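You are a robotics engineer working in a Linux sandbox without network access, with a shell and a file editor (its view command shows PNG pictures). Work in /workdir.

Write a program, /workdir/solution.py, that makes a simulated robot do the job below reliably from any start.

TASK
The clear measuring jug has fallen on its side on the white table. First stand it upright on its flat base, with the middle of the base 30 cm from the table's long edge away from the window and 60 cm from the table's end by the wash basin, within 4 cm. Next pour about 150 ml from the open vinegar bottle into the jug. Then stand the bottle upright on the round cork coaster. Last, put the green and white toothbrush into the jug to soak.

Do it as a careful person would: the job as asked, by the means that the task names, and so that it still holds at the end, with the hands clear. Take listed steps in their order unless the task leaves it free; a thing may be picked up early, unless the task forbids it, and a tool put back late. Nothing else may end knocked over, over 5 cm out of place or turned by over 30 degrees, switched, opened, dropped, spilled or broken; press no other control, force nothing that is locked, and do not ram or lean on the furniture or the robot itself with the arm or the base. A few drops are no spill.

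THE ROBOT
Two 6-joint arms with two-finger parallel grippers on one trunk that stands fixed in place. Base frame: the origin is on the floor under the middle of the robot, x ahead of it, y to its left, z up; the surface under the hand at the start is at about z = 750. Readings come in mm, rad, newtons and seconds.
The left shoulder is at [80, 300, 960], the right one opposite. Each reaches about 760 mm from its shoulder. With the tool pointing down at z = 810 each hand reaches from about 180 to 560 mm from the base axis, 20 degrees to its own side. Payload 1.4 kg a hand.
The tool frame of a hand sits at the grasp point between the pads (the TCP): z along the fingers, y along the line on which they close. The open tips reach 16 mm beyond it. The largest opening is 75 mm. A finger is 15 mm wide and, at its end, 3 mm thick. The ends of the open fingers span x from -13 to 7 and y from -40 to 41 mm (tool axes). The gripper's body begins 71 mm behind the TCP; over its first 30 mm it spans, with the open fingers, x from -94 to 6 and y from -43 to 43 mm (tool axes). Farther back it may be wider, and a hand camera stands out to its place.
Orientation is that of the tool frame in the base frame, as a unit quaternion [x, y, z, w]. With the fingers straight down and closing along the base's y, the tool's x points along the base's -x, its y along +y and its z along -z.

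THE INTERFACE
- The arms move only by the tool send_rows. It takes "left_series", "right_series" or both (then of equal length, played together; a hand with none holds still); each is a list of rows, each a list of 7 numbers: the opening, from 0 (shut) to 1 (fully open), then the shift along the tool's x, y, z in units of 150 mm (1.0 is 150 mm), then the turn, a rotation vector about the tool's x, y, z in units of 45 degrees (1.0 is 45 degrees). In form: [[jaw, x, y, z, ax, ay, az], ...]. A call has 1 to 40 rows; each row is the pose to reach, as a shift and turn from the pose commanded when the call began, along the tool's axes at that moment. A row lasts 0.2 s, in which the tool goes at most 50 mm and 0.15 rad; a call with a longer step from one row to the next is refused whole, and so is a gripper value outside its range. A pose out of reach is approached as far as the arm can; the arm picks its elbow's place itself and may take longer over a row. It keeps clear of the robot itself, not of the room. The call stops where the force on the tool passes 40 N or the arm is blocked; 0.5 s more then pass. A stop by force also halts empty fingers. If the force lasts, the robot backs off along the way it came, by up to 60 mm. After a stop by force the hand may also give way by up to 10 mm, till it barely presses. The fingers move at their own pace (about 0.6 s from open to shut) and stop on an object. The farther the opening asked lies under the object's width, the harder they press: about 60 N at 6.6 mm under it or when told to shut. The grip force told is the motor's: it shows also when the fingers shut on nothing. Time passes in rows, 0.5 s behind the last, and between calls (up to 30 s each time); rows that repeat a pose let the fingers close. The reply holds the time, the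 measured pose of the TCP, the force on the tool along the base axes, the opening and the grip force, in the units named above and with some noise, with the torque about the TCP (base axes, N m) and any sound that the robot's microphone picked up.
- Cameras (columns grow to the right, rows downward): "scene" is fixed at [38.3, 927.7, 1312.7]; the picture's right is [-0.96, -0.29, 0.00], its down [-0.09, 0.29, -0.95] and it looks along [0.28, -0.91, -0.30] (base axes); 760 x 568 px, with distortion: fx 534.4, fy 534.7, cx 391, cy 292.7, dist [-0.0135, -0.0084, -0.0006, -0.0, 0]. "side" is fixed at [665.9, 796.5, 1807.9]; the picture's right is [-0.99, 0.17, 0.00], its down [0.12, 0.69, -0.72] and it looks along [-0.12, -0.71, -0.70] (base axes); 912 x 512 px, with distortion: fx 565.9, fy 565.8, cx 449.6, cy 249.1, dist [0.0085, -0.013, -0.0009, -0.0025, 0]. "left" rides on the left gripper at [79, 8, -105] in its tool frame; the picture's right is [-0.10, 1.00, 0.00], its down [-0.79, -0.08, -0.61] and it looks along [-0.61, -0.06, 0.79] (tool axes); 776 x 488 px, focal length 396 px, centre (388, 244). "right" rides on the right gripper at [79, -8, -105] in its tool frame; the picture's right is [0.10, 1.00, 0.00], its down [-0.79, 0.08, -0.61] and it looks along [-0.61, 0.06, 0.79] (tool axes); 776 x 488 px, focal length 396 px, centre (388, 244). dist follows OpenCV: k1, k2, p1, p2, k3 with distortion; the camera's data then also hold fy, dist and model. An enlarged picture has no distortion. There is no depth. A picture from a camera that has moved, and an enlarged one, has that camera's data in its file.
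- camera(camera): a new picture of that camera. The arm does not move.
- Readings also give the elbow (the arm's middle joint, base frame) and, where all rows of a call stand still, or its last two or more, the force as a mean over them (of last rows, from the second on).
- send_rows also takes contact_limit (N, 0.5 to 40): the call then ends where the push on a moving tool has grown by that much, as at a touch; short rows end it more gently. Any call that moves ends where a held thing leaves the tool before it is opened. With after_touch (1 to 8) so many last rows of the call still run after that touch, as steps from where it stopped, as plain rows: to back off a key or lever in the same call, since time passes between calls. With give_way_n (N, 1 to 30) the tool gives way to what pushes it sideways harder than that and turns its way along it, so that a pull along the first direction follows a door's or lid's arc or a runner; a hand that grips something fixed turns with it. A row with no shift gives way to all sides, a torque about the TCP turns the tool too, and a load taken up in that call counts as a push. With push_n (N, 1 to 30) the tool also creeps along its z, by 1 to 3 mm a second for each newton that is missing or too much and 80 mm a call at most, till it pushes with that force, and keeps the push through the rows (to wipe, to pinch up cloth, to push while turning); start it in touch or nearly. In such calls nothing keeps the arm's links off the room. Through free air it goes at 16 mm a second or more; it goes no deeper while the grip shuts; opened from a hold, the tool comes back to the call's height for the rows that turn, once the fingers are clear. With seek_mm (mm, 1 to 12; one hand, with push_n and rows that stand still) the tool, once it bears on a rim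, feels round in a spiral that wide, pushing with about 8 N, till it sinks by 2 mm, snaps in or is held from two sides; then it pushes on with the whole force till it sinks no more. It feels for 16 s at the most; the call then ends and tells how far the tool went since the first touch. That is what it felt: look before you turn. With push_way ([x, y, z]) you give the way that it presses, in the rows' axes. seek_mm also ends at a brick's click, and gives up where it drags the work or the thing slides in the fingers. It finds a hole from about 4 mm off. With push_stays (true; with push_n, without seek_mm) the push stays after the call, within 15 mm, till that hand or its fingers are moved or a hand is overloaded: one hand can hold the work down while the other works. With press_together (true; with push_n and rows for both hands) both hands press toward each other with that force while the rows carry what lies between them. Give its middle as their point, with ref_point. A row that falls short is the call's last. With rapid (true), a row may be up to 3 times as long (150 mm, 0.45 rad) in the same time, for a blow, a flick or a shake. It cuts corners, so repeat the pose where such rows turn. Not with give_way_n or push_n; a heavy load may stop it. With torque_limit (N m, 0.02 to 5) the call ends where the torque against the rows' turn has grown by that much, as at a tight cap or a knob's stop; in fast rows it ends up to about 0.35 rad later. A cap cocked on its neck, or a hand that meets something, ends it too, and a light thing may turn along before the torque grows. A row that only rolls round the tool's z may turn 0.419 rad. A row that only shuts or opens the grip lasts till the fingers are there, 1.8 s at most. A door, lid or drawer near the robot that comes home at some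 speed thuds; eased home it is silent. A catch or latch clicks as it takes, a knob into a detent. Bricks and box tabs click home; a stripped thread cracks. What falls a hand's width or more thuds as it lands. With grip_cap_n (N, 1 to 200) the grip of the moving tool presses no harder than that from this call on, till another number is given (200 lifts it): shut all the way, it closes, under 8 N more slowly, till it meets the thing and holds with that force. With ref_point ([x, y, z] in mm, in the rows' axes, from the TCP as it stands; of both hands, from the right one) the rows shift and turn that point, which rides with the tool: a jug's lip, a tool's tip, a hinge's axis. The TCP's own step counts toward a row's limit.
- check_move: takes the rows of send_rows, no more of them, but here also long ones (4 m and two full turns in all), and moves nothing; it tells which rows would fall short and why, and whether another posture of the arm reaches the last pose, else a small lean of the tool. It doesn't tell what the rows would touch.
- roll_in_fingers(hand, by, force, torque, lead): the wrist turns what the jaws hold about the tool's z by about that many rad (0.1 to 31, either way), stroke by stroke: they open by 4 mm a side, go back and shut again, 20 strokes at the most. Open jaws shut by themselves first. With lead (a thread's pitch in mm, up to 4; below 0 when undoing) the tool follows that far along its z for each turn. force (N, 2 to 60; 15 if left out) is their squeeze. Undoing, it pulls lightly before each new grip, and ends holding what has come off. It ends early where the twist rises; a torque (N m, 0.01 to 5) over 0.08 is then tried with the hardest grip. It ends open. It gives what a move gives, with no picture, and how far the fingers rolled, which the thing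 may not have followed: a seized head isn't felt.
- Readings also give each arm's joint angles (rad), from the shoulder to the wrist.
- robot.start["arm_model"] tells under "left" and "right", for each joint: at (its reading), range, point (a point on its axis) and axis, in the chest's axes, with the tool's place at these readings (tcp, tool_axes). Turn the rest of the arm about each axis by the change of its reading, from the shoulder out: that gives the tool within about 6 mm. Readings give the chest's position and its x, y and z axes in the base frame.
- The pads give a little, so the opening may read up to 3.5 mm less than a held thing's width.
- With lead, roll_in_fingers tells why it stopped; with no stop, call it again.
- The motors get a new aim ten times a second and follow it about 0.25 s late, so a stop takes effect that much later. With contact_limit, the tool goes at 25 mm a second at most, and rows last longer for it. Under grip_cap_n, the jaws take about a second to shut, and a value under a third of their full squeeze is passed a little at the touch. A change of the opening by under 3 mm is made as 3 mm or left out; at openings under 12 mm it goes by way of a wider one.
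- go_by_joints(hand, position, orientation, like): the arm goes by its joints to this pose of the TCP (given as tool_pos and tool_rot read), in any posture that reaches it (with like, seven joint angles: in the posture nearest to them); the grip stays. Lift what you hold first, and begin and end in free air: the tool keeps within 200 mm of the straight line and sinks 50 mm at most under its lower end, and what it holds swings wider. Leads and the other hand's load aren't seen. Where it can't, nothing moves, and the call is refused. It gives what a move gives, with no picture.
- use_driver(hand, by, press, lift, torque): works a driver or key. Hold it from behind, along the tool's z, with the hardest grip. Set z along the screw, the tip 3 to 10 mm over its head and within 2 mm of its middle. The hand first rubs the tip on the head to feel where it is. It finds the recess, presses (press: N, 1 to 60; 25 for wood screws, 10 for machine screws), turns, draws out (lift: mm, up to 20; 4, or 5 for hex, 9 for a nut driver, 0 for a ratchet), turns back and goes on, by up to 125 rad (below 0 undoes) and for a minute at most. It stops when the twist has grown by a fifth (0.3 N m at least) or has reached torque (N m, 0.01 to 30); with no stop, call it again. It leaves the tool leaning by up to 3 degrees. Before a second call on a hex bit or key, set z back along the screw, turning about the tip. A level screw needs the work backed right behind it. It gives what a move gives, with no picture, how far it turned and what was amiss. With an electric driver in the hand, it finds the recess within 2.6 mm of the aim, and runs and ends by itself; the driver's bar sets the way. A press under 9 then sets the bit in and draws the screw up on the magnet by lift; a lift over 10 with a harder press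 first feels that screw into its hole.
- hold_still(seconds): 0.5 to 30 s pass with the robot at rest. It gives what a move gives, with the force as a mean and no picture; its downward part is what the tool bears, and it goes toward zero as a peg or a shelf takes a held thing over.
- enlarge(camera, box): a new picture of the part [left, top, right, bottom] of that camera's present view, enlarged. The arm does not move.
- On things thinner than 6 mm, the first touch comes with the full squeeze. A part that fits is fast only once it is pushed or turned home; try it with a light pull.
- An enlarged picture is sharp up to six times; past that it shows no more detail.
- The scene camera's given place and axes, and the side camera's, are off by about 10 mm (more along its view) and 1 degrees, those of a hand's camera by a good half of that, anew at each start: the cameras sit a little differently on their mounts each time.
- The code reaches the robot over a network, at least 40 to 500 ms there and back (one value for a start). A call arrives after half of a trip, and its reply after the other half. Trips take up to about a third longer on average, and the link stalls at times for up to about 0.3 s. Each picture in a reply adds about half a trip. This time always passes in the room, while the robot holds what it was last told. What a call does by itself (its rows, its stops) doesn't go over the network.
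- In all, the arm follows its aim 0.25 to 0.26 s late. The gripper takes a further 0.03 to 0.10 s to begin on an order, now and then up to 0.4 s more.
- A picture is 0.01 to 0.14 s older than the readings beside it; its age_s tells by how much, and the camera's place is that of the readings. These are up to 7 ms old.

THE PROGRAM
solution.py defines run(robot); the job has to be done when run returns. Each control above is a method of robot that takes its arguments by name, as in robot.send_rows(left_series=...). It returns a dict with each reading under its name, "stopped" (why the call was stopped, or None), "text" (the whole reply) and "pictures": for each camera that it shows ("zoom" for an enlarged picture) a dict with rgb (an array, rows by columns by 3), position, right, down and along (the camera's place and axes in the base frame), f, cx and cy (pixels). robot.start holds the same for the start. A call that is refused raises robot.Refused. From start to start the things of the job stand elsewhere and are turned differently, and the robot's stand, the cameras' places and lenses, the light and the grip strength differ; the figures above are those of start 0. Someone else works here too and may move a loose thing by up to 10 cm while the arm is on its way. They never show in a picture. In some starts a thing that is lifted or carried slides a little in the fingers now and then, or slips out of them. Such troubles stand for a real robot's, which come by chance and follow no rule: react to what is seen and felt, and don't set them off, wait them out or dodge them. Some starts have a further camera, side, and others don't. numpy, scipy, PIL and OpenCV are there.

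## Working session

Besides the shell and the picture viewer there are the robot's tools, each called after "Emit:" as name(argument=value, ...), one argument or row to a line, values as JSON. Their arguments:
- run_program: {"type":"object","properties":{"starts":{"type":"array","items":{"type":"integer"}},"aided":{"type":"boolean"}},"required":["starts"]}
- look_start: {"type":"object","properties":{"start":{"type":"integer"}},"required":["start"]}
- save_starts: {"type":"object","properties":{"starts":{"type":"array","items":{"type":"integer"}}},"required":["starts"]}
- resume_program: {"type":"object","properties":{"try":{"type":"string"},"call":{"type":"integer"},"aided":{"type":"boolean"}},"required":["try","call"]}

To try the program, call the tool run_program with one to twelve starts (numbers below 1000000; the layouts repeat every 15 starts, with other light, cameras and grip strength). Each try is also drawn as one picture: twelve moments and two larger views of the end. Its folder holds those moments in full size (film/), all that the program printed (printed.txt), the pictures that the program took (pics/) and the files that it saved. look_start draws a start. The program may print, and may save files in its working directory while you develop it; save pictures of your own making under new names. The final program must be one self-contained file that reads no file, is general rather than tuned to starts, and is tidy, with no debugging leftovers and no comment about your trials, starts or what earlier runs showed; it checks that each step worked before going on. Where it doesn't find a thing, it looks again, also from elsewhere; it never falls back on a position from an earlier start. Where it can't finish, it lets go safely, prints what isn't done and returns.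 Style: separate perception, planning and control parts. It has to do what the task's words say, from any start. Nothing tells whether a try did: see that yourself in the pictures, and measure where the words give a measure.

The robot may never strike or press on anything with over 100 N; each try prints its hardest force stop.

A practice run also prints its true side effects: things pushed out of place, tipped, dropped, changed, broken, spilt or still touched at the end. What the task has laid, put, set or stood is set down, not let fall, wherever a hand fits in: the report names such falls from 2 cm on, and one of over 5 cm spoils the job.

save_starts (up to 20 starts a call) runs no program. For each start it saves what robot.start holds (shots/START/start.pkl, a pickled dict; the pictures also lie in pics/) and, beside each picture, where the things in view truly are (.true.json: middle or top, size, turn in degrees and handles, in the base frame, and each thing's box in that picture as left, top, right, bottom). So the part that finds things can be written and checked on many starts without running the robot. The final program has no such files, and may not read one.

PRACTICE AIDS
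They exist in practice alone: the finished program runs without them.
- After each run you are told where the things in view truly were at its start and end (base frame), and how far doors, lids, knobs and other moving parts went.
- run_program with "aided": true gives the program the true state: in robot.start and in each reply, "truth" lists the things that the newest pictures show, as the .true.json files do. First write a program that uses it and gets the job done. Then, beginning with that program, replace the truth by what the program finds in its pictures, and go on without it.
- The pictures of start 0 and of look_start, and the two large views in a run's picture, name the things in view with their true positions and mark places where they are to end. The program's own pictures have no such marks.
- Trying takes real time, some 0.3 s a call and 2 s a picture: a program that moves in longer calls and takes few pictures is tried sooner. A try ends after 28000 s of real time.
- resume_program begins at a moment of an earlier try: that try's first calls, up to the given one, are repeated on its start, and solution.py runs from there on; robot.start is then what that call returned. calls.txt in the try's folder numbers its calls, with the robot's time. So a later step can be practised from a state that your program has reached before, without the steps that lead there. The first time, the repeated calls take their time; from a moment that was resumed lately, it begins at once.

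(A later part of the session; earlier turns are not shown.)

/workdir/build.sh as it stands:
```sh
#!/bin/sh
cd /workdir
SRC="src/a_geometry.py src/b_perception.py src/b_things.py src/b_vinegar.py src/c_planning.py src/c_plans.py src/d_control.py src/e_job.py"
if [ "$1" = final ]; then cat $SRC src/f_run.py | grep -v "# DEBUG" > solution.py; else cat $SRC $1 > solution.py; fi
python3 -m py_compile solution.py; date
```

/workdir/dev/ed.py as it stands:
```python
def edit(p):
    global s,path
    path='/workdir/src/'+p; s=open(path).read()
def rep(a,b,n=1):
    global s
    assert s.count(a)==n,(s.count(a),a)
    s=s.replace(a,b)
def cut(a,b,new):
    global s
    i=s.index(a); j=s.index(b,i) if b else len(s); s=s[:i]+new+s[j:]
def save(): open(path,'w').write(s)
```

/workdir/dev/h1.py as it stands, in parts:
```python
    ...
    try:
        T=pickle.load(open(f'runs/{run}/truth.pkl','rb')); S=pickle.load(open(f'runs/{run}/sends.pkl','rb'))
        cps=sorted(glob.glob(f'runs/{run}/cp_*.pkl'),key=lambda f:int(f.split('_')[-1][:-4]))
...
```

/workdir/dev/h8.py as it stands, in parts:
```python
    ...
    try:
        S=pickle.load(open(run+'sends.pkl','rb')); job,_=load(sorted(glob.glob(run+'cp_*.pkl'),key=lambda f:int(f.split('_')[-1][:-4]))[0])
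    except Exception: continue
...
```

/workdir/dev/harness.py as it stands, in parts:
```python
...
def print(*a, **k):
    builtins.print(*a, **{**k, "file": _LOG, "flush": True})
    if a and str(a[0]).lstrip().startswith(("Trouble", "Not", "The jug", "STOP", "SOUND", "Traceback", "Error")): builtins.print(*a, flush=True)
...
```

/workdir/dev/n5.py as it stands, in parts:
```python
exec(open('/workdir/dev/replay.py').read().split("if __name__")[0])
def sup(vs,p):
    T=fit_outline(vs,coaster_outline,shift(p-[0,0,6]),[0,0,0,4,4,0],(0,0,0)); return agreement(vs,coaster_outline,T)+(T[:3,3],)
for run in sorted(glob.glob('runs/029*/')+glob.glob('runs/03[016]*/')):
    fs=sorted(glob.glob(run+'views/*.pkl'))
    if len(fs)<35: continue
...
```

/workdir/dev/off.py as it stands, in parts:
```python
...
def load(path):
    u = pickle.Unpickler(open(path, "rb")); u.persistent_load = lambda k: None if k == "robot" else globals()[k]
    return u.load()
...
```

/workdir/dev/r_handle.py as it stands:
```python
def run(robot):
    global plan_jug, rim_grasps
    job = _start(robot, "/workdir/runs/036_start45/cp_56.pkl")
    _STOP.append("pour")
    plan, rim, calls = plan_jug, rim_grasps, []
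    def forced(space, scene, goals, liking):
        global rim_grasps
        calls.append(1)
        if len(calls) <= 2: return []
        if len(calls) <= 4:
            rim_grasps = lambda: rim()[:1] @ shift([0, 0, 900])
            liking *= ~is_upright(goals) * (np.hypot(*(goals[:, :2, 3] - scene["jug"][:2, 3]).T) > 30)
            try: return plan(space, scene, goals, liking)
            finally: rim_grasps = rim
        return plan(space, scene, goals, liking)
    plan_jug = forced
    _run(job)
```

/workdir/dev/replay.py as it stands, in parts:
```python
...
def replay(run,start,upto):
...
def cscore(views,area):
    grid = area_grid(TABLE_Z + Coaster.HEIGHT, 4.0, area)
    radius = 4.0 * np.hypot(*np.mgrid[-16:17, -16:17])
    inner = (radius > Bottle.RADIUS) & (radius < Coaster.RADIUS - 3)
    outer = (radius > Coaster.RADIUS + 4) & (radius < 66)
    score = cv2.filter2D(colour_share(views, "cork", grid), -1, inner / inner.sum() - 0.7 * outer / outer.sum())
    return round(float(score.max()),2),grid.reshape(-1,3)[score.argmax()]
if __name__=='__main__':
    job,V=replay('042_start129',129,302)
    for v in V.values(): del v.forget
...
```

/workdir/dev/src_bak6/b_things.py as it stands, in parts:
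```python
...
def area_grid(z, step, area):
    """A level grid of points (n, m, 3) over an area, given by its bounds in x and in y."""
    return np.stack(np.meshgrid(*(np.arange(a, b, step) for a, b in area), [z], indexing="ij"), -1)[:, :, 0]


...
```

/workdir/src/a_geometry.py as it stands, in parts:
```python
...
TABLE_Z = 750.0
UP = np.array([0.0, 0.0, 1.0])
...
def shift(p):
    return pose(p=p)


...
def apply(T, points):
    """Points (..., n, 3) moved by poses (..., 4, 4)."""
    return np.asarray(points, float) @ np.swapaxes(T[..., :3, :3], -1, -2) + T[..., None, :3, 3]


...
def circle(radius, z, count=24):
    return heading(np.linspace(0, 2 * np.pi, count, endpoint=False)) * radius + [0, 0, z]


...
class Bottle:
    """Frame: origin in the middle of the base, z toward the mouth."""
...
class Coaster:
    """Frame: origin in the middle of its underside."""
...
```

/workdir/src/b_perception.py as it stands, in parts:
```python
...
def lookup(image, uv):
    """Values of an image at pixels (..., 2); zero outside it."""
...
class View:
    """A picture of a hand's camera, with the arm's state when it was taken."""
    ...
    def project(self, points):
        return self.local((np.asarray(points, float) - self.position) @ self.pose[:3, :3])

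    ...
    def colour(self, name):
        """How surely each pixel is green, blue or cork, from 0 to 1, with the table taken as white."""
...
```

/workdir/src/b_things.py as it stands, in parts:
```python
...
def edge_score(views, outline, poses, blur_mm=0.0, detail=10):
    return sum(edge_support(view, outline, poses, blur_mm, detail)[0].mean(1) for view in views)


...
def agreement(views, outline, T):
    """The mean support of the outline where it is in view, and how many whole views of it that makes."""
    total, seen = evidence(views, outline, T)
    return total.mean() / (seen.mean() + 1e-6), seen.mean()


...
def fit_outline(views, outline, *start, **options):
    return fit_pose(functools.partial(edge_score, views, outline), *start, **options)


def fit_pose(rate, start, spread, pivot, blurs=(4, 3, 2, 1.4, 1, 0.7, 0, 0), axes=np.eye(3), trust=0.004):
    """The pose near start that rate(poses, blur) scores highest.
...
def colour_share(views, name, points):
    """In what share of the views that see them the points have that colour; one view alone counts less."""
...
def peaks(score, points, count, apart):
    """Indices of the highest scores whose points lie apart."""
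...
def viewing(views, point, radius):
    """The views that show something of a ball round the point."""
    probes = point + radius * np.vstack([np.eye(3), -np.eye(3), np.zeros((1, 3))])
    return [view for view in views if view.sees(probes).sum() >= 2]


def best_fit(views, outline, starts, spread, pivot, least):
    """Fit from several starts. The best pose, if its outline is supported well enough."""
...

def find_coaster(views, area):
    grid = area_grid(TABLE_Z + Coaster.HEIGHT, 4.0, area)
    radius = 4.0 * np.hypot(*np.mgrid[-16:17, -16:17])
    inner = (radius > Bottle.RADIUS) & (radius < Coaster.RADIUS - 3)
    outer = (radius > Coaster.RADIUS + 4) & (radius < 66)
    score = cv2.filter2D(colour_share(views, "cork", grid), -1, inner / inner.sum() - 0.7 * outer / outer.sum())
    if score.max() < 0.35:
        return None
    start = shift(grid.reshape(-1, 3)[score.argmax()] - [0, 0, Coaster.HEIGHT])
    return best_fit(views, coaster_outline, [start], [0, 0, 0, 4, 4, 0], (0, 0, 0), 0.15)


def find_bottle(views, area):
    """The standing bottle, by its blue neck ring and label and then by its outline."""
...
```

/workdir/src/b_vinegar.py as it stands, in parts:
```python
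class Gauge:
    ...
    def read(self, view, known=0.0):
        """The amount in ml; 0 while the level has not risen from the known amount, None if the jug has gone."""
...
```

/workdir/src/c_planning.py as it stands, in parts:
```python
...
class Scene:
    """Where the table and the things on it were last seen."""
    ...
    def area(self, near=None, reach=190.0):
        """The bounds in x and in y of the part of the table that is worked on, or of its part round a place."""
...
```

```bash
cd /workdir; cp -r src dev/src_bak9; cat > dev/n6.py <<'E'
exec(open('/workdir/dev/replay.py').read().split("if __name__")[0])
def cork_score(views, poses, blur_mm=0.0):
    rims = {sign: apply(poses, circle(Coaster.RADIUS - sign * (3.0 + blur_mm), Coaster.HEIGHT / 2, 60)) for sign in (1, -1)}
    return sum(sign * lookup(view.colour("cork"), view.project(rim)).mean(1) for view in views for sign, rim in rims.items())
def variants(vs,p):
    S=shift(p-[0,0,6]); sp=[0,0,0,4,4,0]
    A=fit_outline(vs,coaster_outline,S,sp,(0,0,0))
    B=fit_pose(functools.partial(cork_score,vs),S,sp,(0,0,0))
    C=fit_pose(lambda P,b:2*cork_score(vs,P,b)+edge_score(vs,coaster_outline,P,b),S,sp,(0,0,0))
    seen=agreement(vs,coaster_outline,B)[1]
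    return S,A,B,C,cork_score(vs,B[None])[0]/seen,seen
E_=[];E0=[]
for run in sorted(glob.glob('runs/029*/')+glob.glob('runs/03[016]*/')):
    fs=sorted(glob.glob(run+'views/*.pkl'))
    if len(fs)<35: continue
    tr=pickle.load(open(run+'truth.pkl','rb')); C=[(n,np.array(t['centre'])) for n,L in sorted(tr.items()) for t in (L['things'] if isinstance(L,dict) and 'things' in L else L) if isinstance(t,dict) and t['name']=='coaster']
    if not C: print(run,'no truth'); continue
    V=[]
    for f in fs:
        v,poses,arms=load(f)
        if not any(a[2] for a in arms.values()) and v.whole is None and v.rgb is not None and v.opening>60: V.append((v,poses))
    c=C[-1][1]; sc=Scene()
    on=[v for v,p in V if 'bottle' in p and np.hypot(*(p['bottle'][:2,3]-c[:2]))<25 and viewing([v],c+[0,0,40],80)]
    out=[]
    for i in range(len(on)-1):
        s,p=cscore(on[i:i+2],sc.area(c))
        if s<0.1: continue
        *P,k,seen=variants(on[i:i+2],p); e=[np.hypot(*(T[:2,3]-c[:2])) for T in P]; E_.append(e+[k,seen]); out.append('%.0f/%.0f/%.0f/%.0f k%.2f'%(*e,k))
    job,_=load(run+'cp_56.pkl'); vs=viewing(job.calibration.views[:15],C[0][1],80); s,p=cscore(vs,sc.area(C[0][1]))
    *P,k,seen=variants(vs,p); e=[np.hypot(*(T[:2,3]-C[0][1][:2])) for T in P]; E0.append(e+[k,seen])
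    print(run[5:-1],*out,'| bare %.2f %.0f/%.0f/%.0f/%.0f k%.2f'%(s,*e,k),'moved %.0f'%np.linalg.norm(C[0][1]-c),flush=True)
    View.DERIVED.clear()
for E in (E_,E0): print(np.mean(E,0),np.max(E,0),np.min(E,0))
E
time python3 dev/n6.py
```

```text
029_start31 6/12/3/3 k0.42 3/15/7/7 k0.42 8/5/3/3 k0.47 6/6/6/6 k0.64 | bare 0.93 3/2/2/2 k1.01 moved 4
029_start32 19/20/18/19 k0.64 18/23/18/20 k0.52 18/17/17/17 k0.58 18/21/19/19 k0.68 | bare 0.95 14/13/14/14 k1.00 moved 2
029_start33 3/4/4/5 k0.59 3/4/3/3 k0.48 14/13/11/11 k0.71 10/10/8/8 k0.80 3/6/4/4 k0.47 | bare 0.94 6/5/5/5 k0.99 moved 1
029_start38 12/18/15/15 k0.63 6/17/15/14 k0.56 8/9/12/11 k0.63 12/18/13/13 k0.63 | bare 0.93 3/7/6/6 k0.98 moved 9
029_start44 8/6/9/9 k0.60 12/12/10/11 k0.66 10/14/11/11 k0.67 | bare 0.95 6/5/6/6 k1.00 moved 3
030_start34 14/9/11/11 k0.64 | bare 0.74 12/12/12/12 k0.80 moved 3
030_start35 8/10/6/6 k0.58 6/5/5/5 k0.61 6/7/7/7 k0.70 12/11/7/8 k0.67 | bare 0.84 6/6/6/6 k0.89 moved 5
030_start37 12/23/11/11 k0.52 14/13/12/12 k0.66 12/13/12/12 k0.65 | bare 0.91 12/9/10/10 k0.96 moved 4
030_start47 15/18/17/17 k0.51 19/23/19/22 k0.57 18/15/16/16 k0.62 15/19/17/18 k0.67 | bare 0.95 14/13/12/12 k1.00 moved 4
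031_start36 19/20/19/19 k0.68 19/22/18/18 k0.68 19/19/18/19 k0.69 19/20/19/19 k0.67 | bare 0.88 19/15/17/16 k0.93 moved 1
031_start39 6/13/5/5 k0.48 12/12/9/10 k0.55 3/2/4/3 k0.54 3/5/4/4 k0.65 | bare 0.93 3/2/2/2 k0.97 moved 2
031_start40 6/11/2/2 k0.64 6/6/1/1 k0.66 6/6/2/2 k0.67 | bare 0.91 4/6/7/7 k1.00 moved 0
031_start41 17/17/16/17 k0.62 23/22/19/21 k0.62 14/14/14/14 k0.71 17/14/16/16 k0.66 17/16/16/16 k0.69 17/15/18/18 k0.63 | bare 0.94 14/15/14/14 k0.96 moved 2
031_start42 | bare 0.94 31/31/32/31 k0.97 moved 5
036_start104 10/12/8/8 k0.55 14/15/10/13 k0.46 12/16/9/8 k0.47 12/5/10/10 k0.67 | bare 0.90 6/6/6/6 k0.96 moved 2
036_start45 6/6/5/5 k0.63 6/4/5/4 k0.61 8/8/6/6 k0.62 | bare 0.82 6/7/5/6 k0.88 moved 2
036_start46 6/10/4/4 k0.43 3/7/3/3 k0.61 3/6/2/2 k0.63 | bare 0.94 3/1/2/1 k1.00 moved 2
036_start48 | bare 0.93 6/4/4/4 k1.00 moved 0
036_start49 10/9/9/9 k0.67 10/12/10/10 k0.66 10/11/10/11 k0.67 | bare 0.80 12/13/13/13 k0.81 moved 6
[11.05 12.4  10.29 10.49  0.61  1.83] [22.8  23.   19.28 21.52  0.8   2.  ] [2.83 1.79 1.06 1.02 0.42 1.  ]
[9.54 9.12 9.16 9.14 0.95 5.54] [31.11 30.9  31.55 31.3   1.01  6.98] [2.83 1.13 1.75 1.42 0.8  3.67]
real	1m29.481s
user	1m23.906s
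sys	0m3.627s
```

```bash
cd /workdir; cat > /tmp/e3.py <<'E'
exec(open('/workdir/dev/ed.py').read())
edit('b_things.py')
rep('''def find_coaster(views, area):
    grid''','''def cork_score(views, poses, blur_mm=0.0):
    """For each pose of the coaster, how much more cork the pictures show just inside its rim than just outside."""
    score = 0.0
    for view, sign in itertools.product(views, (1, -1)):
        rim = circle(Coaster.RADIUS - sign * (3.0 + blur_mm), Coaster.HEIGHT / 2, 60)
        score = score + sign * lookup(view.colour("cork"), view.project(apply(poses, rim))).mean(1)
    return score


def find_coaster(views, area):
    """The coaster, by its cork rim, of which a bottle on it hides about half."""
    grid''')
rep('''    if score.max() < 0.35:
        return None
    start = shift(grid.reshape(-1, 3)[score.argmax()] - [0, 0, Coaster.HEIGHT])
    return best_fit(views, coaster_outline, [start], [0, 0, 0, 4, 4, 0], (0, 0, 0), 0.15)
''','''    start = shift(grid.reshape(-1, 3)[score.argmax()] - [0, 0, Coaster.HEIGHT])
    T = fit_pose(functools.partial(cork_score, views), start, [0, 0, 0, 4, 4, 0], (0, 0, 0))
    seen = agreement(views, coaster_outline, T)[1]
    return T if score.max() > 0.2 and seen > 1.2 and cork_score(views, T[None])[0] > 0.3 * seen else None
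''')
save()
E
python3 /tmp/e3.py
cat > dev/n7.py <<'E'
exec(open('/workdir/dev/replay.py').read().split("if __name__")[0])
def info(vs,area):
    s,p=cscore(vs,area); T=fit_pose(functools.partial(cork_score,vs),shift(p-[0,0,6]),[0,0,0,4,4,0],(0,0,0)); seen=agreement(vs,coaster_outline,T)[1]
    return '%.2f k%.2f n%.1f @%.0f,%.0f %s'%(s,cork_score(vs,T[None])[0]/(seen+1e-6),seen,*T[:2,3],'YES' if find_coaster(vs,area) is not None else 'no')
job,V=replay('042_start129',129,302); area=job.scene.area(np.array([350,503,750.]))
for ks in ([202,207],[207,211],[202,207,211],[202,207,211,215],[294,298,302]): print(ks,info([V[k] for k in ks],area))
for run in sorted(glob.glob('runs/029*/')+glob.glob('runs/03[016]*/')):
    fs=sorted(glob.glob(run+'views/*.pkl'))
    if len(fs)<35: continue
    V=[]
    for f in fs:
        v,poses,arms=load(f)
        if not any(a[2] for a in arms.values()) and v.whole is None and v.rgb is not None and v.opening>60: V.append((v,poses))
    c=V[-1][1].get('coaster')
    if c is None: continue
    c=c[:3,3]; allv=[v for v,_ in V]
    grid = area_grid(TABLE_Z + Coaster.HEIGHT, 4.0, np.array([[200,720],[-500,600.]])); radius = 4.0 * np.hypot(*np.mgrid[-16:17, -16:17])
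    inner = (radius > Bottle.RADIUS) & (radius < Coaster.RADIUS - 3); outer = (radius > Coaster.RADIUS + 4) & (radius < 66)
    for i in range(0,len(allv)-1):
        s=cv2.filter2D(colour_share(allv[i:i+2], "cork", grid), -1, inner / inner.sum() - 0.7 * outer / outer.sum())
        s[np.linalg.norm(grid-c,axis=-1)<110]=0
        if s.max()>0.15:
            p=grid.reshape(-1,3)[s.argmax()]; print(run[5:-1],i,'true',c[:2].round(),info(allv[i:i+2],p[:2,None]+[-70,70]),flush=True)
    View.DERIVED.clear()
E
time python3 dev/n7.py
```

```text
[202, 207] 0.32 k0.46 n2.0 @351,503 YES
[207, 211] 0.32 k0.47 n2.0 @352,502 YES
[202, 207, 211] 0.29 k0.43 n3.0 @352,501 YES
[202, 207, 211, 215] 0.34 k0.46 n4.0 @352,502 YES
[294, 298, 302] 0.35 k0.54 n2.4 @352,504 YES
029_start44 16 true [427. 467.] 0.37 k0.21 n0.7 @643,271 no
029_start44 17 true [427. 467.] 0.38 k0.14 n1.5 @643,266 no
029_start44 18 true [427. 467.] 0.34 k0.17 n0.8 @649,267 no
030_start34 12 true [542. 458.] 0.52 k0.41 n1.0 @557,568 no
030_start34 13 true [542. 458.] 0.51 k0.28 n2.0 @560,561 no
030_start34 14 true [542. 458.] 0.42 k0.33 n1.0 @564,563 no
031_start36 3 true [475. 329.] 0.46 k1.05 n0.3 @519,291 no
031_start36 7 true [475. 329.] 0.26 k0.95 n0.4 @534,330 no
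031_start41 9 true [546. 439.] 0.45 k0.36 n1.0 @514,374 no
031_start41 10 true [546. 439.] 0.45 k0.36 n1.0 @514,374 no
031_start41 12 true [546. 439.] 0.49 k0.37 n1.0 @518,341 no
031_start41 13 true [546. 439.] 0.54 k0.39 n1.6 @518,339 YES
031_start41 14 true [546. 439.] 0.23 k0.12 n1.9 @541,352 no
031_start42 3 true [521. 341.] 0.27 k0.36 n0.8 @503,228 no
031_start42 4 true [521. 341.] 0.54 k0.81 n1.2 @547,283 YES
031_start42 6 true [521. 341.] 0.50 k0.51 n1.4 @578,284 YES
031_start42 7 true [521. 341.] 0.59 k0.78 n0.8 @579,283 no
031_start42 9 true [521. 341.] 0.53 k0.45 n1.0 @505,268 no
031_start42 10 true [521. 341.] 0.53 k0.45 n1.0 @505,268 no
031_start42 12 true [521. 341.] 0.50 k0.48 n0.8 @511,225 no
031_start42 13 true [521. 341.] 0.53 k0.50 n1.2 @507,225 YES
036_start49 9 true [543. 458.] 0.36 k0.37 n1.0 @544,528 no
036_start49 10 true [543. 458.] 0.36 k0.37 n1.0 @544,528 no
036_start49 14 true [543. 458.] 0.43 k0.40 n1.3 @549,523 YES
real	2m17.378s
user	2m11.982s
sys	0m3.994s
```

```bash
cd /workdir; cat > /tmp/e4.py <<'E'
exec(open('/workdir/dev/ed.py').read())
edit('b_things.py')
rep('''    start = shift(grid.reshape(-1, 3)[score.argmax()] - [0, 0, Coaster.HEIGHT])
    T = fit_pose(functools.partial(cork_score, views), start, [0, 0, 0, 4, 4, 0], (0, 0, 0))
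    seen = agreement(views, coaster_outline, T)[1]
    return T if score.max() > 0.2 and seen > 1.2 and cork_score(views, T[None])[0] > 0.3 * seen else None
''','''    if score.max() <= 0.2:
        return None
    places = grid.reshape(-1, 3)[[k for k in peaks(score, grid, 3, 60) if score.ravel()[k] > 0.2]]
    fits = np.array([fit_pose(functools.partial(cork_score, views), start, [0, 0, 0, 4, 4, 0], (0, 0, 0))
                     for start in shift(places - Coaster.HEIGHT * UP)])
    cork = cork_score(views, fits)
    seen = agreement(views, coaster_outline, fits[cork.argmax()])[1]
    return fits[cork.argmax()] if seen > 1.2 and cork.max() > max(0.75, 0.3 * seen) else None
''')
save()
E
python3 /tmp/e4.py
cat > dev/n8.py <<'E'
exec(open('/workdir/dev/replay.py').read().split("if __name__")[0])
def err(T,c): return '-' if T is None else '%.0f'%np.hypot(*(T[:2,3]-c[:2]))
job,V=replay('042_start129',129,302); c=np.array([350,503,750.]); area=job.scene.area(c)
print([err(find_coaster([V[k] for k in ks],area),c) for ks in ([202,207],[207,211],[202,207,211],[202,207,211,215],[294,298,302])])
for run in sorted(glob.glob('runs/02[5-9]*/')+glob.glob('runs/03[016]*/')):
    fs=sorted(glob.glob(run+'views/*.pkl'))
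    if len(fs)<35: continue
    try:
        job,_=load(sorted(glob.glob(run+'cp_*.pkl'),key=lambda f:int(f.split('_')[-1][:-4]))[0]); sc=job.scene; c=sc['coaster'][:3,3]
        V=[]
        for f in fs[15:]:
            v,poses,arms=load(f)
            if not any(a[2] for a in arms.values()) and v.whole is None and v.rgb is not None and v.opening>60: V.append((v,poses))
        first=err(find_coaster(job.calibration.views[:15],sc.area()),c)
    except Exception as e: print(run,repr(e)[:60]); continue
    on=[v for v,p in V if 'bottle' in p and np.hypot(*(p['bottle'][:2,3]-c[:2]))<25 and viewing([v],c+[0,0,40],80)]
    print(run[5:-1],'survey',first,'| covered',*[err(find_coaster(on[i:i+2],sc.area(c)),c) for i in range(len(on)-1)],'| all',err(find_coaster(on,sc.area(c)),c) if on else '',flush=True)
    View.DERIVED.clear()
E
time python3 dev/n8.py
```

```text
['1', '2', '2', '2', '2']
025_start0 survey 2 | covered 4 5 5 6 | all 4
025_start10 survey 1 | covered 1 2 2 2 | all 1
025_start14 survey 2 | covered 4 - - 4 6 | all 5
025_start2 survey 2 | covered 3 1 1 2 3 2 | all 2
026_start16 survey 1 | covered 2 3 3 | all 3
026_start18 survey 0 | covered 3 3 4 3 | all 3
026_start19 survey 3 | covered 7 8 8 7 | all 9
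026_start20 survey 2 | covered 2 3 1 | all 1
026_start21 survey 1 | covered 4 - - 3 | all 3
027_start22 survey 2 | covered 2 4 6 4 | all 4
027_start23 survey 1 | covered 10 11 6 8 11 11 7 10 9 6 10 9 7 9 | all 9
027_start24 survey 1 | covered 4 8 8 | all 6
027_start26 survey 1 | covered 3 - 3 6 | all 3
027_start27 survey 1 | covered 7 4 3 | all 4
028_start23 survey 1 | covered - - 3 8 - - - 7 7 | all 6
028_start25 survey 1 | covered 2 - 2 2 | all 2
028_start28 survey 1 | covered 3 6 7 | all 5
028_start29 survey 1 | covered 11 - - - 15 | all 13
028_start30 survey 2 | covered 2 2 2 | all 2
029_start31 survey 1 | covered 2 6 2 4 | all 4
029_start32 survey 1 | covered 4 4 2 4 | all 4
029_start33 survey 0 | covered 1 3 6 3 1 | all 1
029_start38 survey 3 | covered 17 17 15 14 | all 16
029_start44 survey 2 | covered 4 5 4 | all 4
030_start34 survey 4 | covered 3 4 4 3 | all 3
030_start35 survey 1 | covered 5 5 5 5 | all 5
030_start37 survey 1 | covered 3 4 6 | all 5
030_start47 survey 2 | covered 4 5 4 | all 4
031_start36 survey 2 | covered 3 2 2 3 | all 3
031_start39 survey 1 | covered 4 8 - 3 | all 4
031_start40 survey 1 | covered 4 5 5 | all 4
031_start41 survey 2 | covered 2 - - - 3 4 6 | all 3
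031_start42 survey 1 | covered 2 2 2 | all 2
036_start104 survey 1 | covered 1 3 2 3 | all 1
036_start45 survey 4 | covered 3 5 3 | all 3
036_start46 survey 1 | covered 4 3 2 | all 3
036_start48 survey 1 | covered | all 
036_start49 survey 1 | covered 4 4 3 | all 3
real	3m36.906s
user	3m25.844s
sys	0m6.059s
```

```bash
cd /workdir; python3 - <<'E'
p='/workdir/src/b_things.py'; s=open(p).read()
while '\n\n\n\n' in s: s=s.replace('\n\n\n\n','\n\n\n')
open(p,'w').write(s)
E
./build.sh final; awk 'length>120' solution.py | wc -l; grep -c DEBUG solution.py; cp solution.py dev/final_v4.py; diff dev/final_v3.py solution.py; grep -n -i -E "\b(start [0-9]|trial|earlier run|todo|open\(|pickle|truth)" solution.py
```

```text
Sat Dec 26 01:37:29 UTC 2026
0
0
825a826,834
> def cork_score(views, poses, blur_mm=0.0):
>     """For each pose of the coaster, how much more cork the pictures show just inside its rim than just outside."""
>     score = 0.0
>     for view, sign in itertools.product(views, (1, -1)):
>         rim = circle(Coaster.RADIUS - sign * (3.0 + blur_mm), Coaster.HEIGHT / 2, 60)
>         score = score + sign * lookup(view.colour("cork"), view.project(apply(poses, rim))).mean(1)
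>     return score
> 
> 
826a836
>     """The coaster, by its cork rim, of which a bottle on it hides about half."""
832c842
<     if score.max() < 0.35:
---
>     if score.max() <= 0.2:
834,835c844,849
<     start = shift(grid.reshape(-1, 3)[score.argmax()] - [0, 0, Coaster.HEIGHT])
<     return best_fit(views, coaster_outline, [start], [0, 0, 0, 4, 4, 0], (0, 0, 0), 0.15)
---
>     places = grid.reshape(-1, 3)[[k for k in peaks(score, grid, 3, 60) if score.ravel()[k] > 0.2]]
>     fits = np.array([fit_pose(functools.partial(cork_score, views), start, [0, 0, 0, 4, 4, 0], (0, 0, 0))
>                      for start in shift(places - Coaster.HEIGHT * UP)])
>     cork = cork_score(views, fits)
>     seen = agreement(views, coaster_outline, fits[cork.argmax()])[1]
>     return fits[cork.argmax()] if seen > 1.2 and cork.max() > max(0.75, 0.3 * seen) else None
```

Emit:
run_program(
  starts=[130,131,132,133,134],
)

```text
start 130: the program ran to its end; ended at 869 s after 339 calls; force stops 0; side effects: none; picture: runs/044_start130/film.png
truly, at the start (base frame, mm): measuring jug middle [423.0, -83.0, 798.0], turned -81.0 degrees; white table top [720.0, -40.0, 750.0], turned -90.0 degrees; vinegar bottle middle [384.0, 249.0, 866.0], turned -108.0 degrees; coaster middle [254.0, 475.0, 753.0], turned 111.0 degrees; old toothbrush middle [266.0, -56.0, 758.0], turned 43.0 degrees; spray bottle middle [410.0, -320.0, 885.0], turned -20.0 degrees; spray bottle trigger middle [375.0, -308.0, 975.0], turned to -0.0 degrees (shut 0.0, open 20.0); blue cold water paddle middle [750.0, 398.0, 950.0], turned to -0.0 degrees (shut 0.0, open 20.0); lid middle [225.0, 320.0, 759.0], turned -90.0 degrees; red hot water paddle middle [754.0, 501.0, 950.0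], turned to -0.0 degrees (shut 0.0, open 20.0); drip tray grille middle [782.0, 452.0, 778.0], turned -92.0 degrees; dry dropping middle [650.0, 26.0, 751.0], turned -110.0 degrees; drip tray middle [782.0, 452.0, 768.0], turned -92.0 degrees; bar of soap middle [649.0, -20.0, 765.0], turned -90.0 degrees; grey and yellow cloth middle [873.0, 173.0, 761.0], its own corners [[791.0, 240.0, 753.0], [742.0, 245.0, 753.0], [850.0, 278.0, 753.0], [782.0, 205.0, 758.0]], 32% lying open; water dispenser middle [890.0, 447.0, 942.0], turned -92.0 degrees
truly, at the end (base frame, mm): measuring jug middle [515.0, 92.0, 822.0], turned -30.0 degrees; white table top [720.0, -40.0, 750.0], turned -90.0 degrees; vinegar bottle middle [255.0, 470.0, 872.0], turned -78.0 degrees; coaster middle [256.0, 473.0, 753.0], turned 111.0 degrees; old toothbrush middle [508.0, 107.0, 838.0], turned -141.0 degrees; spray bottle trigger middle [375.0, -308.0, 975.0], turned to -0.0 degrees (shut 0.0, open 20.0); spray bottle middle [410.0, -320.0, 885.0], turned -20.0 degrees
truly, parts that move: spray bottle trigger turns from 0 (shut) to 20 (open) degrees: -0 at the start, -0 to -0 on the way, -0 at the end; blue cold water paddle turns from 0 (shut) to 20 (open) degrees: -0 at the start, -0 to -0 on the way, -0 at the end; red hot water paddle turns from 0 (shut) to 20 (open) degrees: -0 at the start, -0 to -0 on the way, -0 at the end
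Trouble: the jug is no longer where it was
The jug holds about 152 ml.

start 131: the program ran to its end; ended at 500 s after 223 calls; force stops 0; side effects: none; picture: runs/044_start131/film.png
truly, at the start (base frame, mm): measuring jug middle [473.0, -83.0, 798.0], turned -81.0 degrees; white table top [770.0, -40.0, 750.0], turned -90.0 degrees; vinegar bottle middle [609.0, 269.0, 866.0], turned 9.0 degrees; coaster middle [554.0, 427.0, 753.0], turned 107.0 degrees; old toothbrush middle [428.0, -261.0, 758.0], turned -98.0 degrees; lid middle [461.0, 320.0, 759.0], turned -90.0 degrees; spray bottle trigger middle [611.0, -308.0, 975.0], turned to -0.0 degrees (shut 0.0, open 20.0); spray bottle middle [646.0, -320.0, 885.0], turned -20.0 degrees; dry dropping middle [661.0, 378.0, 752.0], turned -35.0 degrees; blue cold water paddle middle [800.0, 398.0, 950.0], turned to -0.0 degrees (shut 0.0, open 20.0); dispenser plug middle [720.0, -575.0, 930.0], turned 180.0 degrees; dry dropping middle [780.0, -168.0, 751.0], turned -120.0 degrees; bar of soap middle [699.0, -20.0, 765.0], turned -90.0 degrees
truly, at the end (base frame, mm): measuring jug middle [570.0, 104.0, 822.0], turned 16.0 degrees; white table top [770.0, -40.0, 750.0], turned -90.0 degrees; vinegar bottle middle [555.0, 424.0, 872.0], turned 40.0 degrees; coaster middle [556.0, 428.0, 753.0], turned 107.0 degrees; old toothbrush middle [560.0, 109.0, 838.0], turned -120.0 degrees; spray bottle trigger middle [611.0, -308.0, 975.0], turned to -0.0 degrees (shut 0.0, open 20.0)
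truly, parts that move: spray bottle trigger turns from 0 (shut) to 20 (open) degrees: -0 at the start, -0 to -0 on the way, -0 at the end; blue cold water paddle turns from 0 (shut) to 20 (open) degrees: -0 at the start, -0 to -0 on the way, -0 at the end; red hot water paddle turns from 0 (shut) to 20 (open) degrees: -0 at the start, -0 to -0 on the way, -0 at the end
The jug holds about 155 ml.

start 132: the program ran to its end; ended at 558 s after 250 calls; force stops 0; side effects: none; picture: runs/044_start132/film.png
truly, at the start (base frame, mm): measuring jug middle [423.0, -183.0, 798.0], turned -81.0 degrees; white table top [720.0, -140.0, 750.0], turned -90.0 degrees; vinegar bottle middle [547.0, 166.0, 866.0], turned -8.0 degrees; coaster middle [541.0, 314.0, 753.0], turned 1.0 degrees; old toothbrush middle [263.0, -388.0, 758.0], turned 79.0 degrees; lid middle [364.0, 220.0, 759.0], turned -90.0 degrees; spray bottle trigger middle [514.0, -408.0, 975.0], turned to -0.0 degrees (shut 0.0, open 20.0); spray bottle middle [549.0, -420.0, 885.0], turned -20.0 degrees; dry dropping middle [611.0, 278.0, 752.0], turned -35.0 degrees; bar of soap middle [649.0, -120.0, 765.0], turned -90.0 degrees; blue cold water paddle middle [750.0, 298.0, 950.0], turned to -0.0 degrees (shut 0.0, open 20.0); red hot water paddle middle [754.0, 401.0, 950.0], turned to -0.0 degrees (shut 0.0, open 20.0); drip tray grille middle [782.0, 352.0, 778.0], turned -92.0 degrees; drip tray middle [782.0, 352.0, 768.0], turned -92.0 degrees
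truly, at the end (base frame, mm): measuring jug middle [517.0, 5.0, 822.0], turned 18.0 degrees; white table top [720.0, -140.0, 750.0], turned -90.0 degrees; vinegar bottle middle [540.0, 311.0, 872.0], turned 22.0 degrees; coaster middle [544.0, 315.0, 753.0], turned 1.0 degrees; old toothbrush middle [501.0, 11.0, 838.0], turned -101.0 degrees; spray bottle trigger middle [514.0, -408.0, 975.0], turned to -0.0 degrees (shut 0.0, open 20.0); lid middle [364.0, 220.0, 759.0], turned -90.0 degrees; spray bottle middle [549.0, -420.0, 885.0], turned -20.0 degrees
truly, parts that move: spray bottle trigger turns from 0 (shut) to 20 (open) degrees: -0 at the start, -0 to -0 on the way, -0 at the end; blue cold water paddle turns from 0 (shut) to 20 (open) degrees: -0 at the start, -0 to -0 on the way, -0 at the end; red hot water paddle turns from 0 (shut) to 20 (open) degrees: -0 at the start, -0 to -0 on the way, -0 at the end
Trouble: the brush is no longer where it was
The jug holds about 150 ml.

start 133: the program ran to its end; ended at 543 s after 228 calls; force stops 0; side effects: none; picture: runs/044_start133/film.png
truly, at the start (base frame, mm): measuring jug middle [471.0, -181.0, 798.0], turned -89.0 degrees; white table top [770.0, -140.0, 750.0], turned -90.0 degrees; vinegar bottle middle [345.0, 112.0, 866.0], turned -177.0 degrees; coaster middle [389.0, 331.0, 753.0], turned 74.0 degrees; old toothbrush middle [417.0, -303.0, 758.0], turned -28.0 degrees; lid middle [342.0, 220.0, 759.0], turned -90.0 degrees; spray bottle trigger middle [492.0, -408.0, 975.0], turned to -0.0 degrees (shut 0.0, open 20.0); spray bottle middle [527.0, -420.0, 885.0], turned -20.0 degrees; bar of soap middle [699.0, -120.0, 765.0], turned -90.0 degrees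; blue cold water paddle middle [800.0, 298.0, 950.0], turned to -0.0 degrees (shut 0.0, open 20.0); red hot water paddle middle [804.0, 401.0, 950.0], turned to -0.0 degrees (shut 0.0, open 20.0)
truly, at the end (base frame, mm): measuring jug middle [559.0, -16.0, 822.0], turned -54.0 degrees; white table top [770.0, -140.0, 750.0], turned -90.0 degrees; vinegar bottle middle [393.0, 325.0, 872.0], turned -138.0 degrees; coaster middle [395.0, 331.0, 753.0], turned 74.0 degrees; old toothbrush middle [535.0, -3.0, 837.0], turned 47.0 degrees; spray bottle trigger middle [492.0, -408.0, 975.0], turned to -0.0 degrees (shut 0.0, open 20.0); spray bottle middle [527.0, -420.0, 885.0], turned -20.0 degrees
truly, parts that move: spray bottle trigger turns from 0 (shut) to 20 (open) degrees: -0 at the start, -0 to -0 on the way, -0 at the end; blue cold water paddle turns from 0 (shut) to 20 (open) degrees: -0 at the start, -0 to -0 on the way, -0 at the end; red hot water paddle turns from 0 (shut) to 20 (open) degrees: -0 at the start, -0 to -0 on the way, -0 at the end
The jug holds about 152 ml.

start 134: the program ran to its end; ended at 617 s after 228 calls; force stops 0; side effects: none; picture: runs/044_start134/film.png
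truly, at the start (base frame, mm): measuring jug middle [423.0, -133.0, 798.0], turned -81.0 degrees; white table top [720.0, -90.0, 750.0], turned -90.0 degrees; vinegar bottle middle [467.0, 200.0, 866.0], turned -47.0 degrees; coaster middle [432.0, 462.0, 753.0], turned 87.0 degrees; old toothbrush middle [304.0, 5.0, 758.0], turned -125.0 degrees; spray bottle middle [515.0, -235.0, 885.0], turned -20.0 degrees; spray bottle trigger middle [480.0, -223.0, 975.0], turned to -0.0 degrees (shut 0.0, open 20.0); lid middle [330.0, 404.0, 759.0], turned -90.0 degrees; dry dropping middle [611.0, 328.0, 752.0], turned -35.0 degrees; blue cold water paddle middle [750.0, 348.0, 950.0], turned to -0.0 degrees (shut 0.0, open 20.0); bar of soap middle [649.0, -70.0, 765.0], turned -90.0 degrees; red hot water paddle middle [754.0, 451.0, 950.0], turned to -0.0 degrees (shut 0.0, open 20.0); drip tray grille middle [782.0, 402.0, 778.0], turned -92.0 degrees; dispenser plug middle [670.0, -625.0, 930.0], turned 180.0 degrees; drip tray middle [782.0, 402.0, 768.0], turned -92.0 degrees
truly, at the end (base frame, mm): measuring jug middle [510.0, 55.0, 822.0], turned 37.0 degrees; white table top [720.0, -90.0, 750.0], turned -90.0 degrees; vinegar bottle middle [435.0, 461.0, 872.0], turned -17.0 degrees; coaster middle [435.0, 464.0, 753.0], turned 87.0 degrees; old toothbrush middle [498.0, 57.0, 838.0], turned -99.0 degrees; spray bottle trigger middle [480.0, -223.0, 975.0], turned to -0.0 degrees (shut 0.0, open 20.0); spray bottle middle [515.0, -235.0, 885.0], turned -20.0 degrees
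truly, parts that move: spray bottle trigger turns from 0 (shut) to 20 (open) degrees: -0 at the start, -0 to -0 on the way, -0 at the end; blue cold water paddle turns from 0 (shut) to 20 (open) degrees: -0 at the start, -0 to -0 on the way, -0 at the end; red hot water paddle turns from 0 (shut) to 20 (open) degrees: -0 at the start, -0 to -0 on the way, -0 at the end
The jug holds about 157 ml.
```

Emit:
run_program(
  starts=[135,138,140,143,144],
)

```text
start 135: the program ran to its end; ended at 508 s after 226 calls; force stops 0; side effects: none; picture: runs/045_start135/film.png
truly, at the start (base frame, mm): measuring jug middle [423.0, -133.0, 798.0], turned -81.0 degrees; white table top [720.0, -90.0, 750.0], turned -90.0 degrees; vinegar bottle middle [300.0, 162.0, 866.0], turned -118.0 degrees; coaster middle [383.0, 290.0, 753.0], turned -91.0 degrees; old toothbrush middle [299.0, -124.0, 758.0], turned 55.0 degrees; spray bottle middle [435.0, -370.0, 885.0], turned -20.0 degrees; lid middle [250.0, 270.0, 759.0], turned -90.0 degrees; dry dropping middle [611.0, 328.0, 752.0], turned -35.0 degrees; blue cold water paddle middle [750.0, 348.0, 950.0], turned to -0.0 degrees (shut 0.0, open 20.0); red hot water paddle middle [754.0, 451.0, 950.0], turned to -0.0 degrees (shut 0.0, open 20.0); drip tray grille middle [782.0, 402.0, 778.0], turned -92.0 degrees; drip tray middle [782.0, 402.0, 768.0], turned -92.0 degrees; bar of soap middle [649.0, -70.0, 765.0], turned -90.0 degrees
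truly, at the end (base frame, mm): measuring jug middle [518.0, 47.0, 822.0], turned -19.0 degrees; white table top [720.0, -90.0, 750.0], turned -90.0 degrees; vinegar bottle middle [394.0, 292.0, 872.0], turned -89.0 degrees; coaster middle [385.0, 288.0, 753.0], turned -91.0 degrees; old toothbrush middle [514.0, 51.0, 838.0], turned -178.0 degrees; spray bottle trigger middle [400.0, -358.0, 975.0], turned to -0.0 degrees (shut 0.0, open 20.0); spray bottle middle [435.0, -370.0, 885.0], turned -20.0 degrees
truly, parts that move: blue cold water paddle turns from 0 (shut) to 20 (open) degrees: -0 at the start, -0 to -0 on the way, -0 at the end; red hot water paddle turns from 0 (shut) to 20 (open) degrees: -0 at the start, -0 to -0 on the way, -0 at the end; spray bottle trigger turns from 0 (shut) to 20 (open) degrees: -0 at the start, -0 to -0 on the way, -0 at the end
The jug holds about 149 ml.

start 138: the program ran to its end; ended at 1799 s after 699 calls; force stops 0; side effects: vinegar tipped; spilled 268 ml or g; something was spilt; picture: runs/045_start138/film.png
truly, at the start (base frame, mm): measuring jug middle [375.0, -128.0, 798.0], turned -82.0 degrees; white table top [670.0, -90.0, 750.0], turned -90.0 degrees; vinegar bottle middle [310.0, 162.0, 866.0], turned 109.0 degrees; coaster middle [460.0, 278.0, 753.0], turned 171.0 degrees; old toothbrush middle [382.0, -175.0, 758.0], turned 6.0 degrees; spray bottle middle [465.0, -321.0, 885.0], turned -20.0 degrees; lid middle [280.0, 319.0, 759.0], turned -90.0 degrees; dry dropping middle [561.0, 328.0, 752.0], turned -35.0 degrees; bar of soap middle [599.0, -70.0, 765.0], turned -90.0 degrees; blue cold water paddle middle [700.0, 348.0, 950.0], turned to -0.0 degrees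 (shut 0.0, open 20.0); red hot water paddle middle [704.0, 451.0, 950.0], turned to -0.0 degrees (shut 0.0, open 20.0); drip tray grille middle [732.0, 402.0, 778.0], turned -92.0 degrees; drip tray middle [732.0, 402.0, 768.0], turned -92.0 degrees; dry dropping middle [727.0, 470.0, 1135.0], turned -39.0 degrees
truly, at the end (base frame, mm): measuring jug middle [465.0, 38.0, 822.0], turned -41.0 degrees; white table top [670.0, -90.0, 750.0], turned -90.0 degrees; vinegar bottle middle [438.0, 358.0, 784.0], turned -167.0 degrees; coaster middle [461.0, 240.0, 753.0], turned -180.0 degrees; old toothbrush middle [382.0, -175.0, 758.0], turned 6.0 degrees; spray bottle trigger middle [430.0, -309.0, 975.0], turned to -0.0 degrees (shut 0.0, open 20.0); spray bottle middle [465.0, -321.0, 885.0], turned -20.0 degrees; dry dropping middle [727.0, 470.0, 1135.0], turned -39.0 degrees; lid middle [280.0, 319.0, 759.0], turned -90.0 degrees
truly, parts that move: blue cold water paddle turns from 0 (shut) to 20 (open) degrees: -0 at the start, -0 to -0 on the way, -0 at the end; red hot water paddle turns from 0 (shut) to 20 (open) degrees: -0 at the start, -0 to -0 on the way, -0 at the end; spray bottle trigger turns from 0 (shut) to 20 (open) degrees: -0 at the start, -0 to -0 on the way, -0 at the end
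Trouble: the coaster is no longer where it was
Trouble: the bottle is nowhere to be seen
Trouble: the bottle is nowhere to be seen
Trouble: the bottle is nowhere to be seen
Trouble: the bottle is nowhere to be seen
Trouble: the bottle is nowhere to be seen
Not done: the bottle is not on the coaster
Not done: the toothbrush is not in the jug
Not done: the amount of vinegar is off
The jug holds about 0 ml.

start 140: the program ran to its end; ended at 510 s after 226 calls; force stops 0; side effects: none; picture: runs/045_start140/film.png
truly, at the start (base frame, mm): measuring jug middle [473.0, -183.0, 798.0], turned -81.0 degrees; white table top [770.0, -140.0, 750.0], turned -90.0 degrees; vinegar bottle middle [382.0, 142.0, 866.0], turned 14.0 degrees; coaster middle [441.0, 279.0, 753.0], turned 55.0 degrees; old toothbrush middle [364.0, -400.0, 758.0], turned 114.0 degrees; spray bottle middle [485.0, -420.0, 885.0], turned -20.0 degrees; lid middle [299.0, 220.0, 759.0], turned -90.0 degrees; dry dropping middle [661.0, 278.0, 752.0], turned -35.0 degrees; bar of soap middle [699.0, -120.0, 765.0], turned -90.0 degrees; blue cold water paddle middle [800.0, 298.0, 950.0], turned to -0.0 degrees (shut 0.0, open 20.0); red hot water paddle middle [804.0, 401.0, 950.0], turned to -0.0 degrees (shut 0.0, open 20.0)
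truly, at the end (base frame, mm): measuring jug middle [561.0, -7.0, 822.0], turned -59.0 degrees; white table top [770.0, -140.0, 750.0], turned -90.0 degrees; vinegar bottle middle [443.0, 277.0, 872.0], turned 44.0 degrees; coaster middle [444.0, 279.0, 753.0], turned 55.0 degrees; old toothbrush middle [563.0, 9.0, 838.0], turned -157.0 degrees; spray bottle trigger middle [450.0, -408.0, 975.0], turned to -0.0 degrees (shut 0.0, open 20.0); spray bottle middle [485.0, -420.0, 885.0], turned -20.0 degrees; lid middle [299.0, 220.0, 759.0], turned -90.0 degrees
truly, parts that move: blue cold water paddle turns from 0 (shut) to 20 (open) degrees: -0 at the start, -0 to -0 on the way, -0 at the end; red hot water paddle turns from 0 (shut) to 20 (open) degrees: -0 at the start, -0 to -0 on the way, -0 at the end; spray bottle trigger turns from 0 (shut) to 20 (open) degrees: -0 at the start, -0 to -0 on the way, -0 at the end
The jug holds about 148 ml.

start 143: the program ran to its end; ended at 753 s after 290 calls; force stops 0; side effects: none; picture: runs/045_start143/film.png
truly, at the start (base frame, mm): measuring jug middle [411.0, -191.0, 801.0], turned -98.0 degrees; white table top [720.0, -190.0, 750.0], turned -90.0 degrees; vinegar bottle middle [337.0, 113.0, 866.0], turned -39.0 degrees; coaster middle [455.0, 444.0, 753.0], turned 118.0 degrees; old toothbrush middle [397.0, -234.0, 758.0], turned -11.0 degrees; spray bottle trigger middle [481.0, -366.0, 975.0], turned to -0.0 degrees (shut 0.0, open 20.0); lid middle [330.0, 260.0, 759.0], turned -90.0 degrees; spray bottle middle [515.0, -379.0, 885.0], turned -21.0 degrees; dry dropping middle [611.0, 228.0, 752.0], turned -35.0 degrees; bar of soap middle [649.0, -170.0, 765.0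], turned -90.0 degrees; blue cold water paddle middle [750.0, 248.0, 950.0], turned to -0.0 degrees (shut 0.0, open 20.0); red hot water paddle middle [754.0, 351.0, 950.0], turned to -0.0 degrees (shut 0.0, open 20.0); drip tray grille middle [782.0, 302.0, 778.0], turned -92.0 degrees; drip tray middle [782.0, 302.0, 768.0], turned -92.0 degrees
truly, at the end (base frame, mm): measuring jug middle [493.0, -65.0, 822.0], turned -133.0 degrees; white table top [720.0, -190.0, 750.0], turned -90.0 degrees; vinegar bottle middle [460.0, 443.0, 872.0], turned 23.0 degrees; coaster middle [459.0, 447.0, 753.0], turned 117.0 degrees; old toothbrush middle [498.0, -46.0, 838.0], turned -59.0 degrees; spray bottle trigger middle [481.0, -366.0, 975.0], turned to -0.0 degrees (shut 0.0, open 20.0); spray bottle middle [515.0, -379.0, 885.0], turned -21.0 degrees; lid middle [330.0, 260.0, 759.0], turned -90.0 degrees
truly, parts that move: spray bottle trigger turns from 0 (shut) to 20 (open) degrees: -0 at the start, -0 to -0 on the way, -0 at the end; blue cold water paddle turns from 0 (shut) to 20 (open) degrees: -0 at the start, -0 to -0 on the way, -0 at the end; red hot water paddle turns from 0 (shut) to 20 (open) degrees: -0 at the start, -0 to -0 on the way, -0 at the end
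Trouble: the jug is no longer where it was
The jug holds about 154 ml.

start 144: the program ran to its end; ended at 536 s after 229 calls; force stops 0; side effects: none; picture: runs/045_start144/film.png
truly, at the start (base frame, mm): measuring jug middle [473.0, -83.0, 798.0], turned -81.0 degrees; white table top [770.0, -40.0, 750.0], turned -90.0 degrees; vinegar bottle middle [464.0, 246.0, 866.0], turned 79.0 degrees; coaster middle [350.0, 503.0, 753.0], turned -110.0 degrees; old toothbrush middle [310.0, -90.0, 758.0], turned 97.0 degrees; lid middle [292.0, 320.0, 759.0], turned -90.0 degrees; spray bottle middle [478.0, -320.0, 885.0], turned -20.0 degrees; bar of soap middle [699.0, -20.0, 765.0], turned -90.0 degrees
truly, at the end (base frame, mm): measuring jug middle [561.0, 111.0, 822.0], turned 40.0 degrees; white table top [770.0, -40.0, 750.0], turned -90.0 degrees; vinegar bottle middle [353.0, 501.0, 872.0], turned 120.0 degrees; coaster middle [353.0, 505.0, 753.0], turned -110.0 degrees; old toothbrush middle [553.0, 92.0, 838.0], turned 117.0 degrees; spray bottle trigger middle [443.0, -308.0, 975.0], turned to -0.0 degrees (shut 0.0, open 20.0); spray bottle middle [478.0, -320.0, 885.0], turned -20.0 degrees; lid middle [292.0, 320.0, 759.0], turned -90.0 degrees
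truly, parts that move: spray bottle trigger turns from 0 (shut) to 20 (open) degrees: -0 at the start, -0 to -0 on the way, -0 at the end; blue cold water paddle turns from 0 (shut) to 20 (open) degrees: -0 at the start, -0 to -0 on the way, -0 at the end; red hot water paddle turns from 0 (shut) to 20 (open) degrees: -0 at the start, -0 to -0 on the way, -0 at the end
The jug holds about 139 ml.
```

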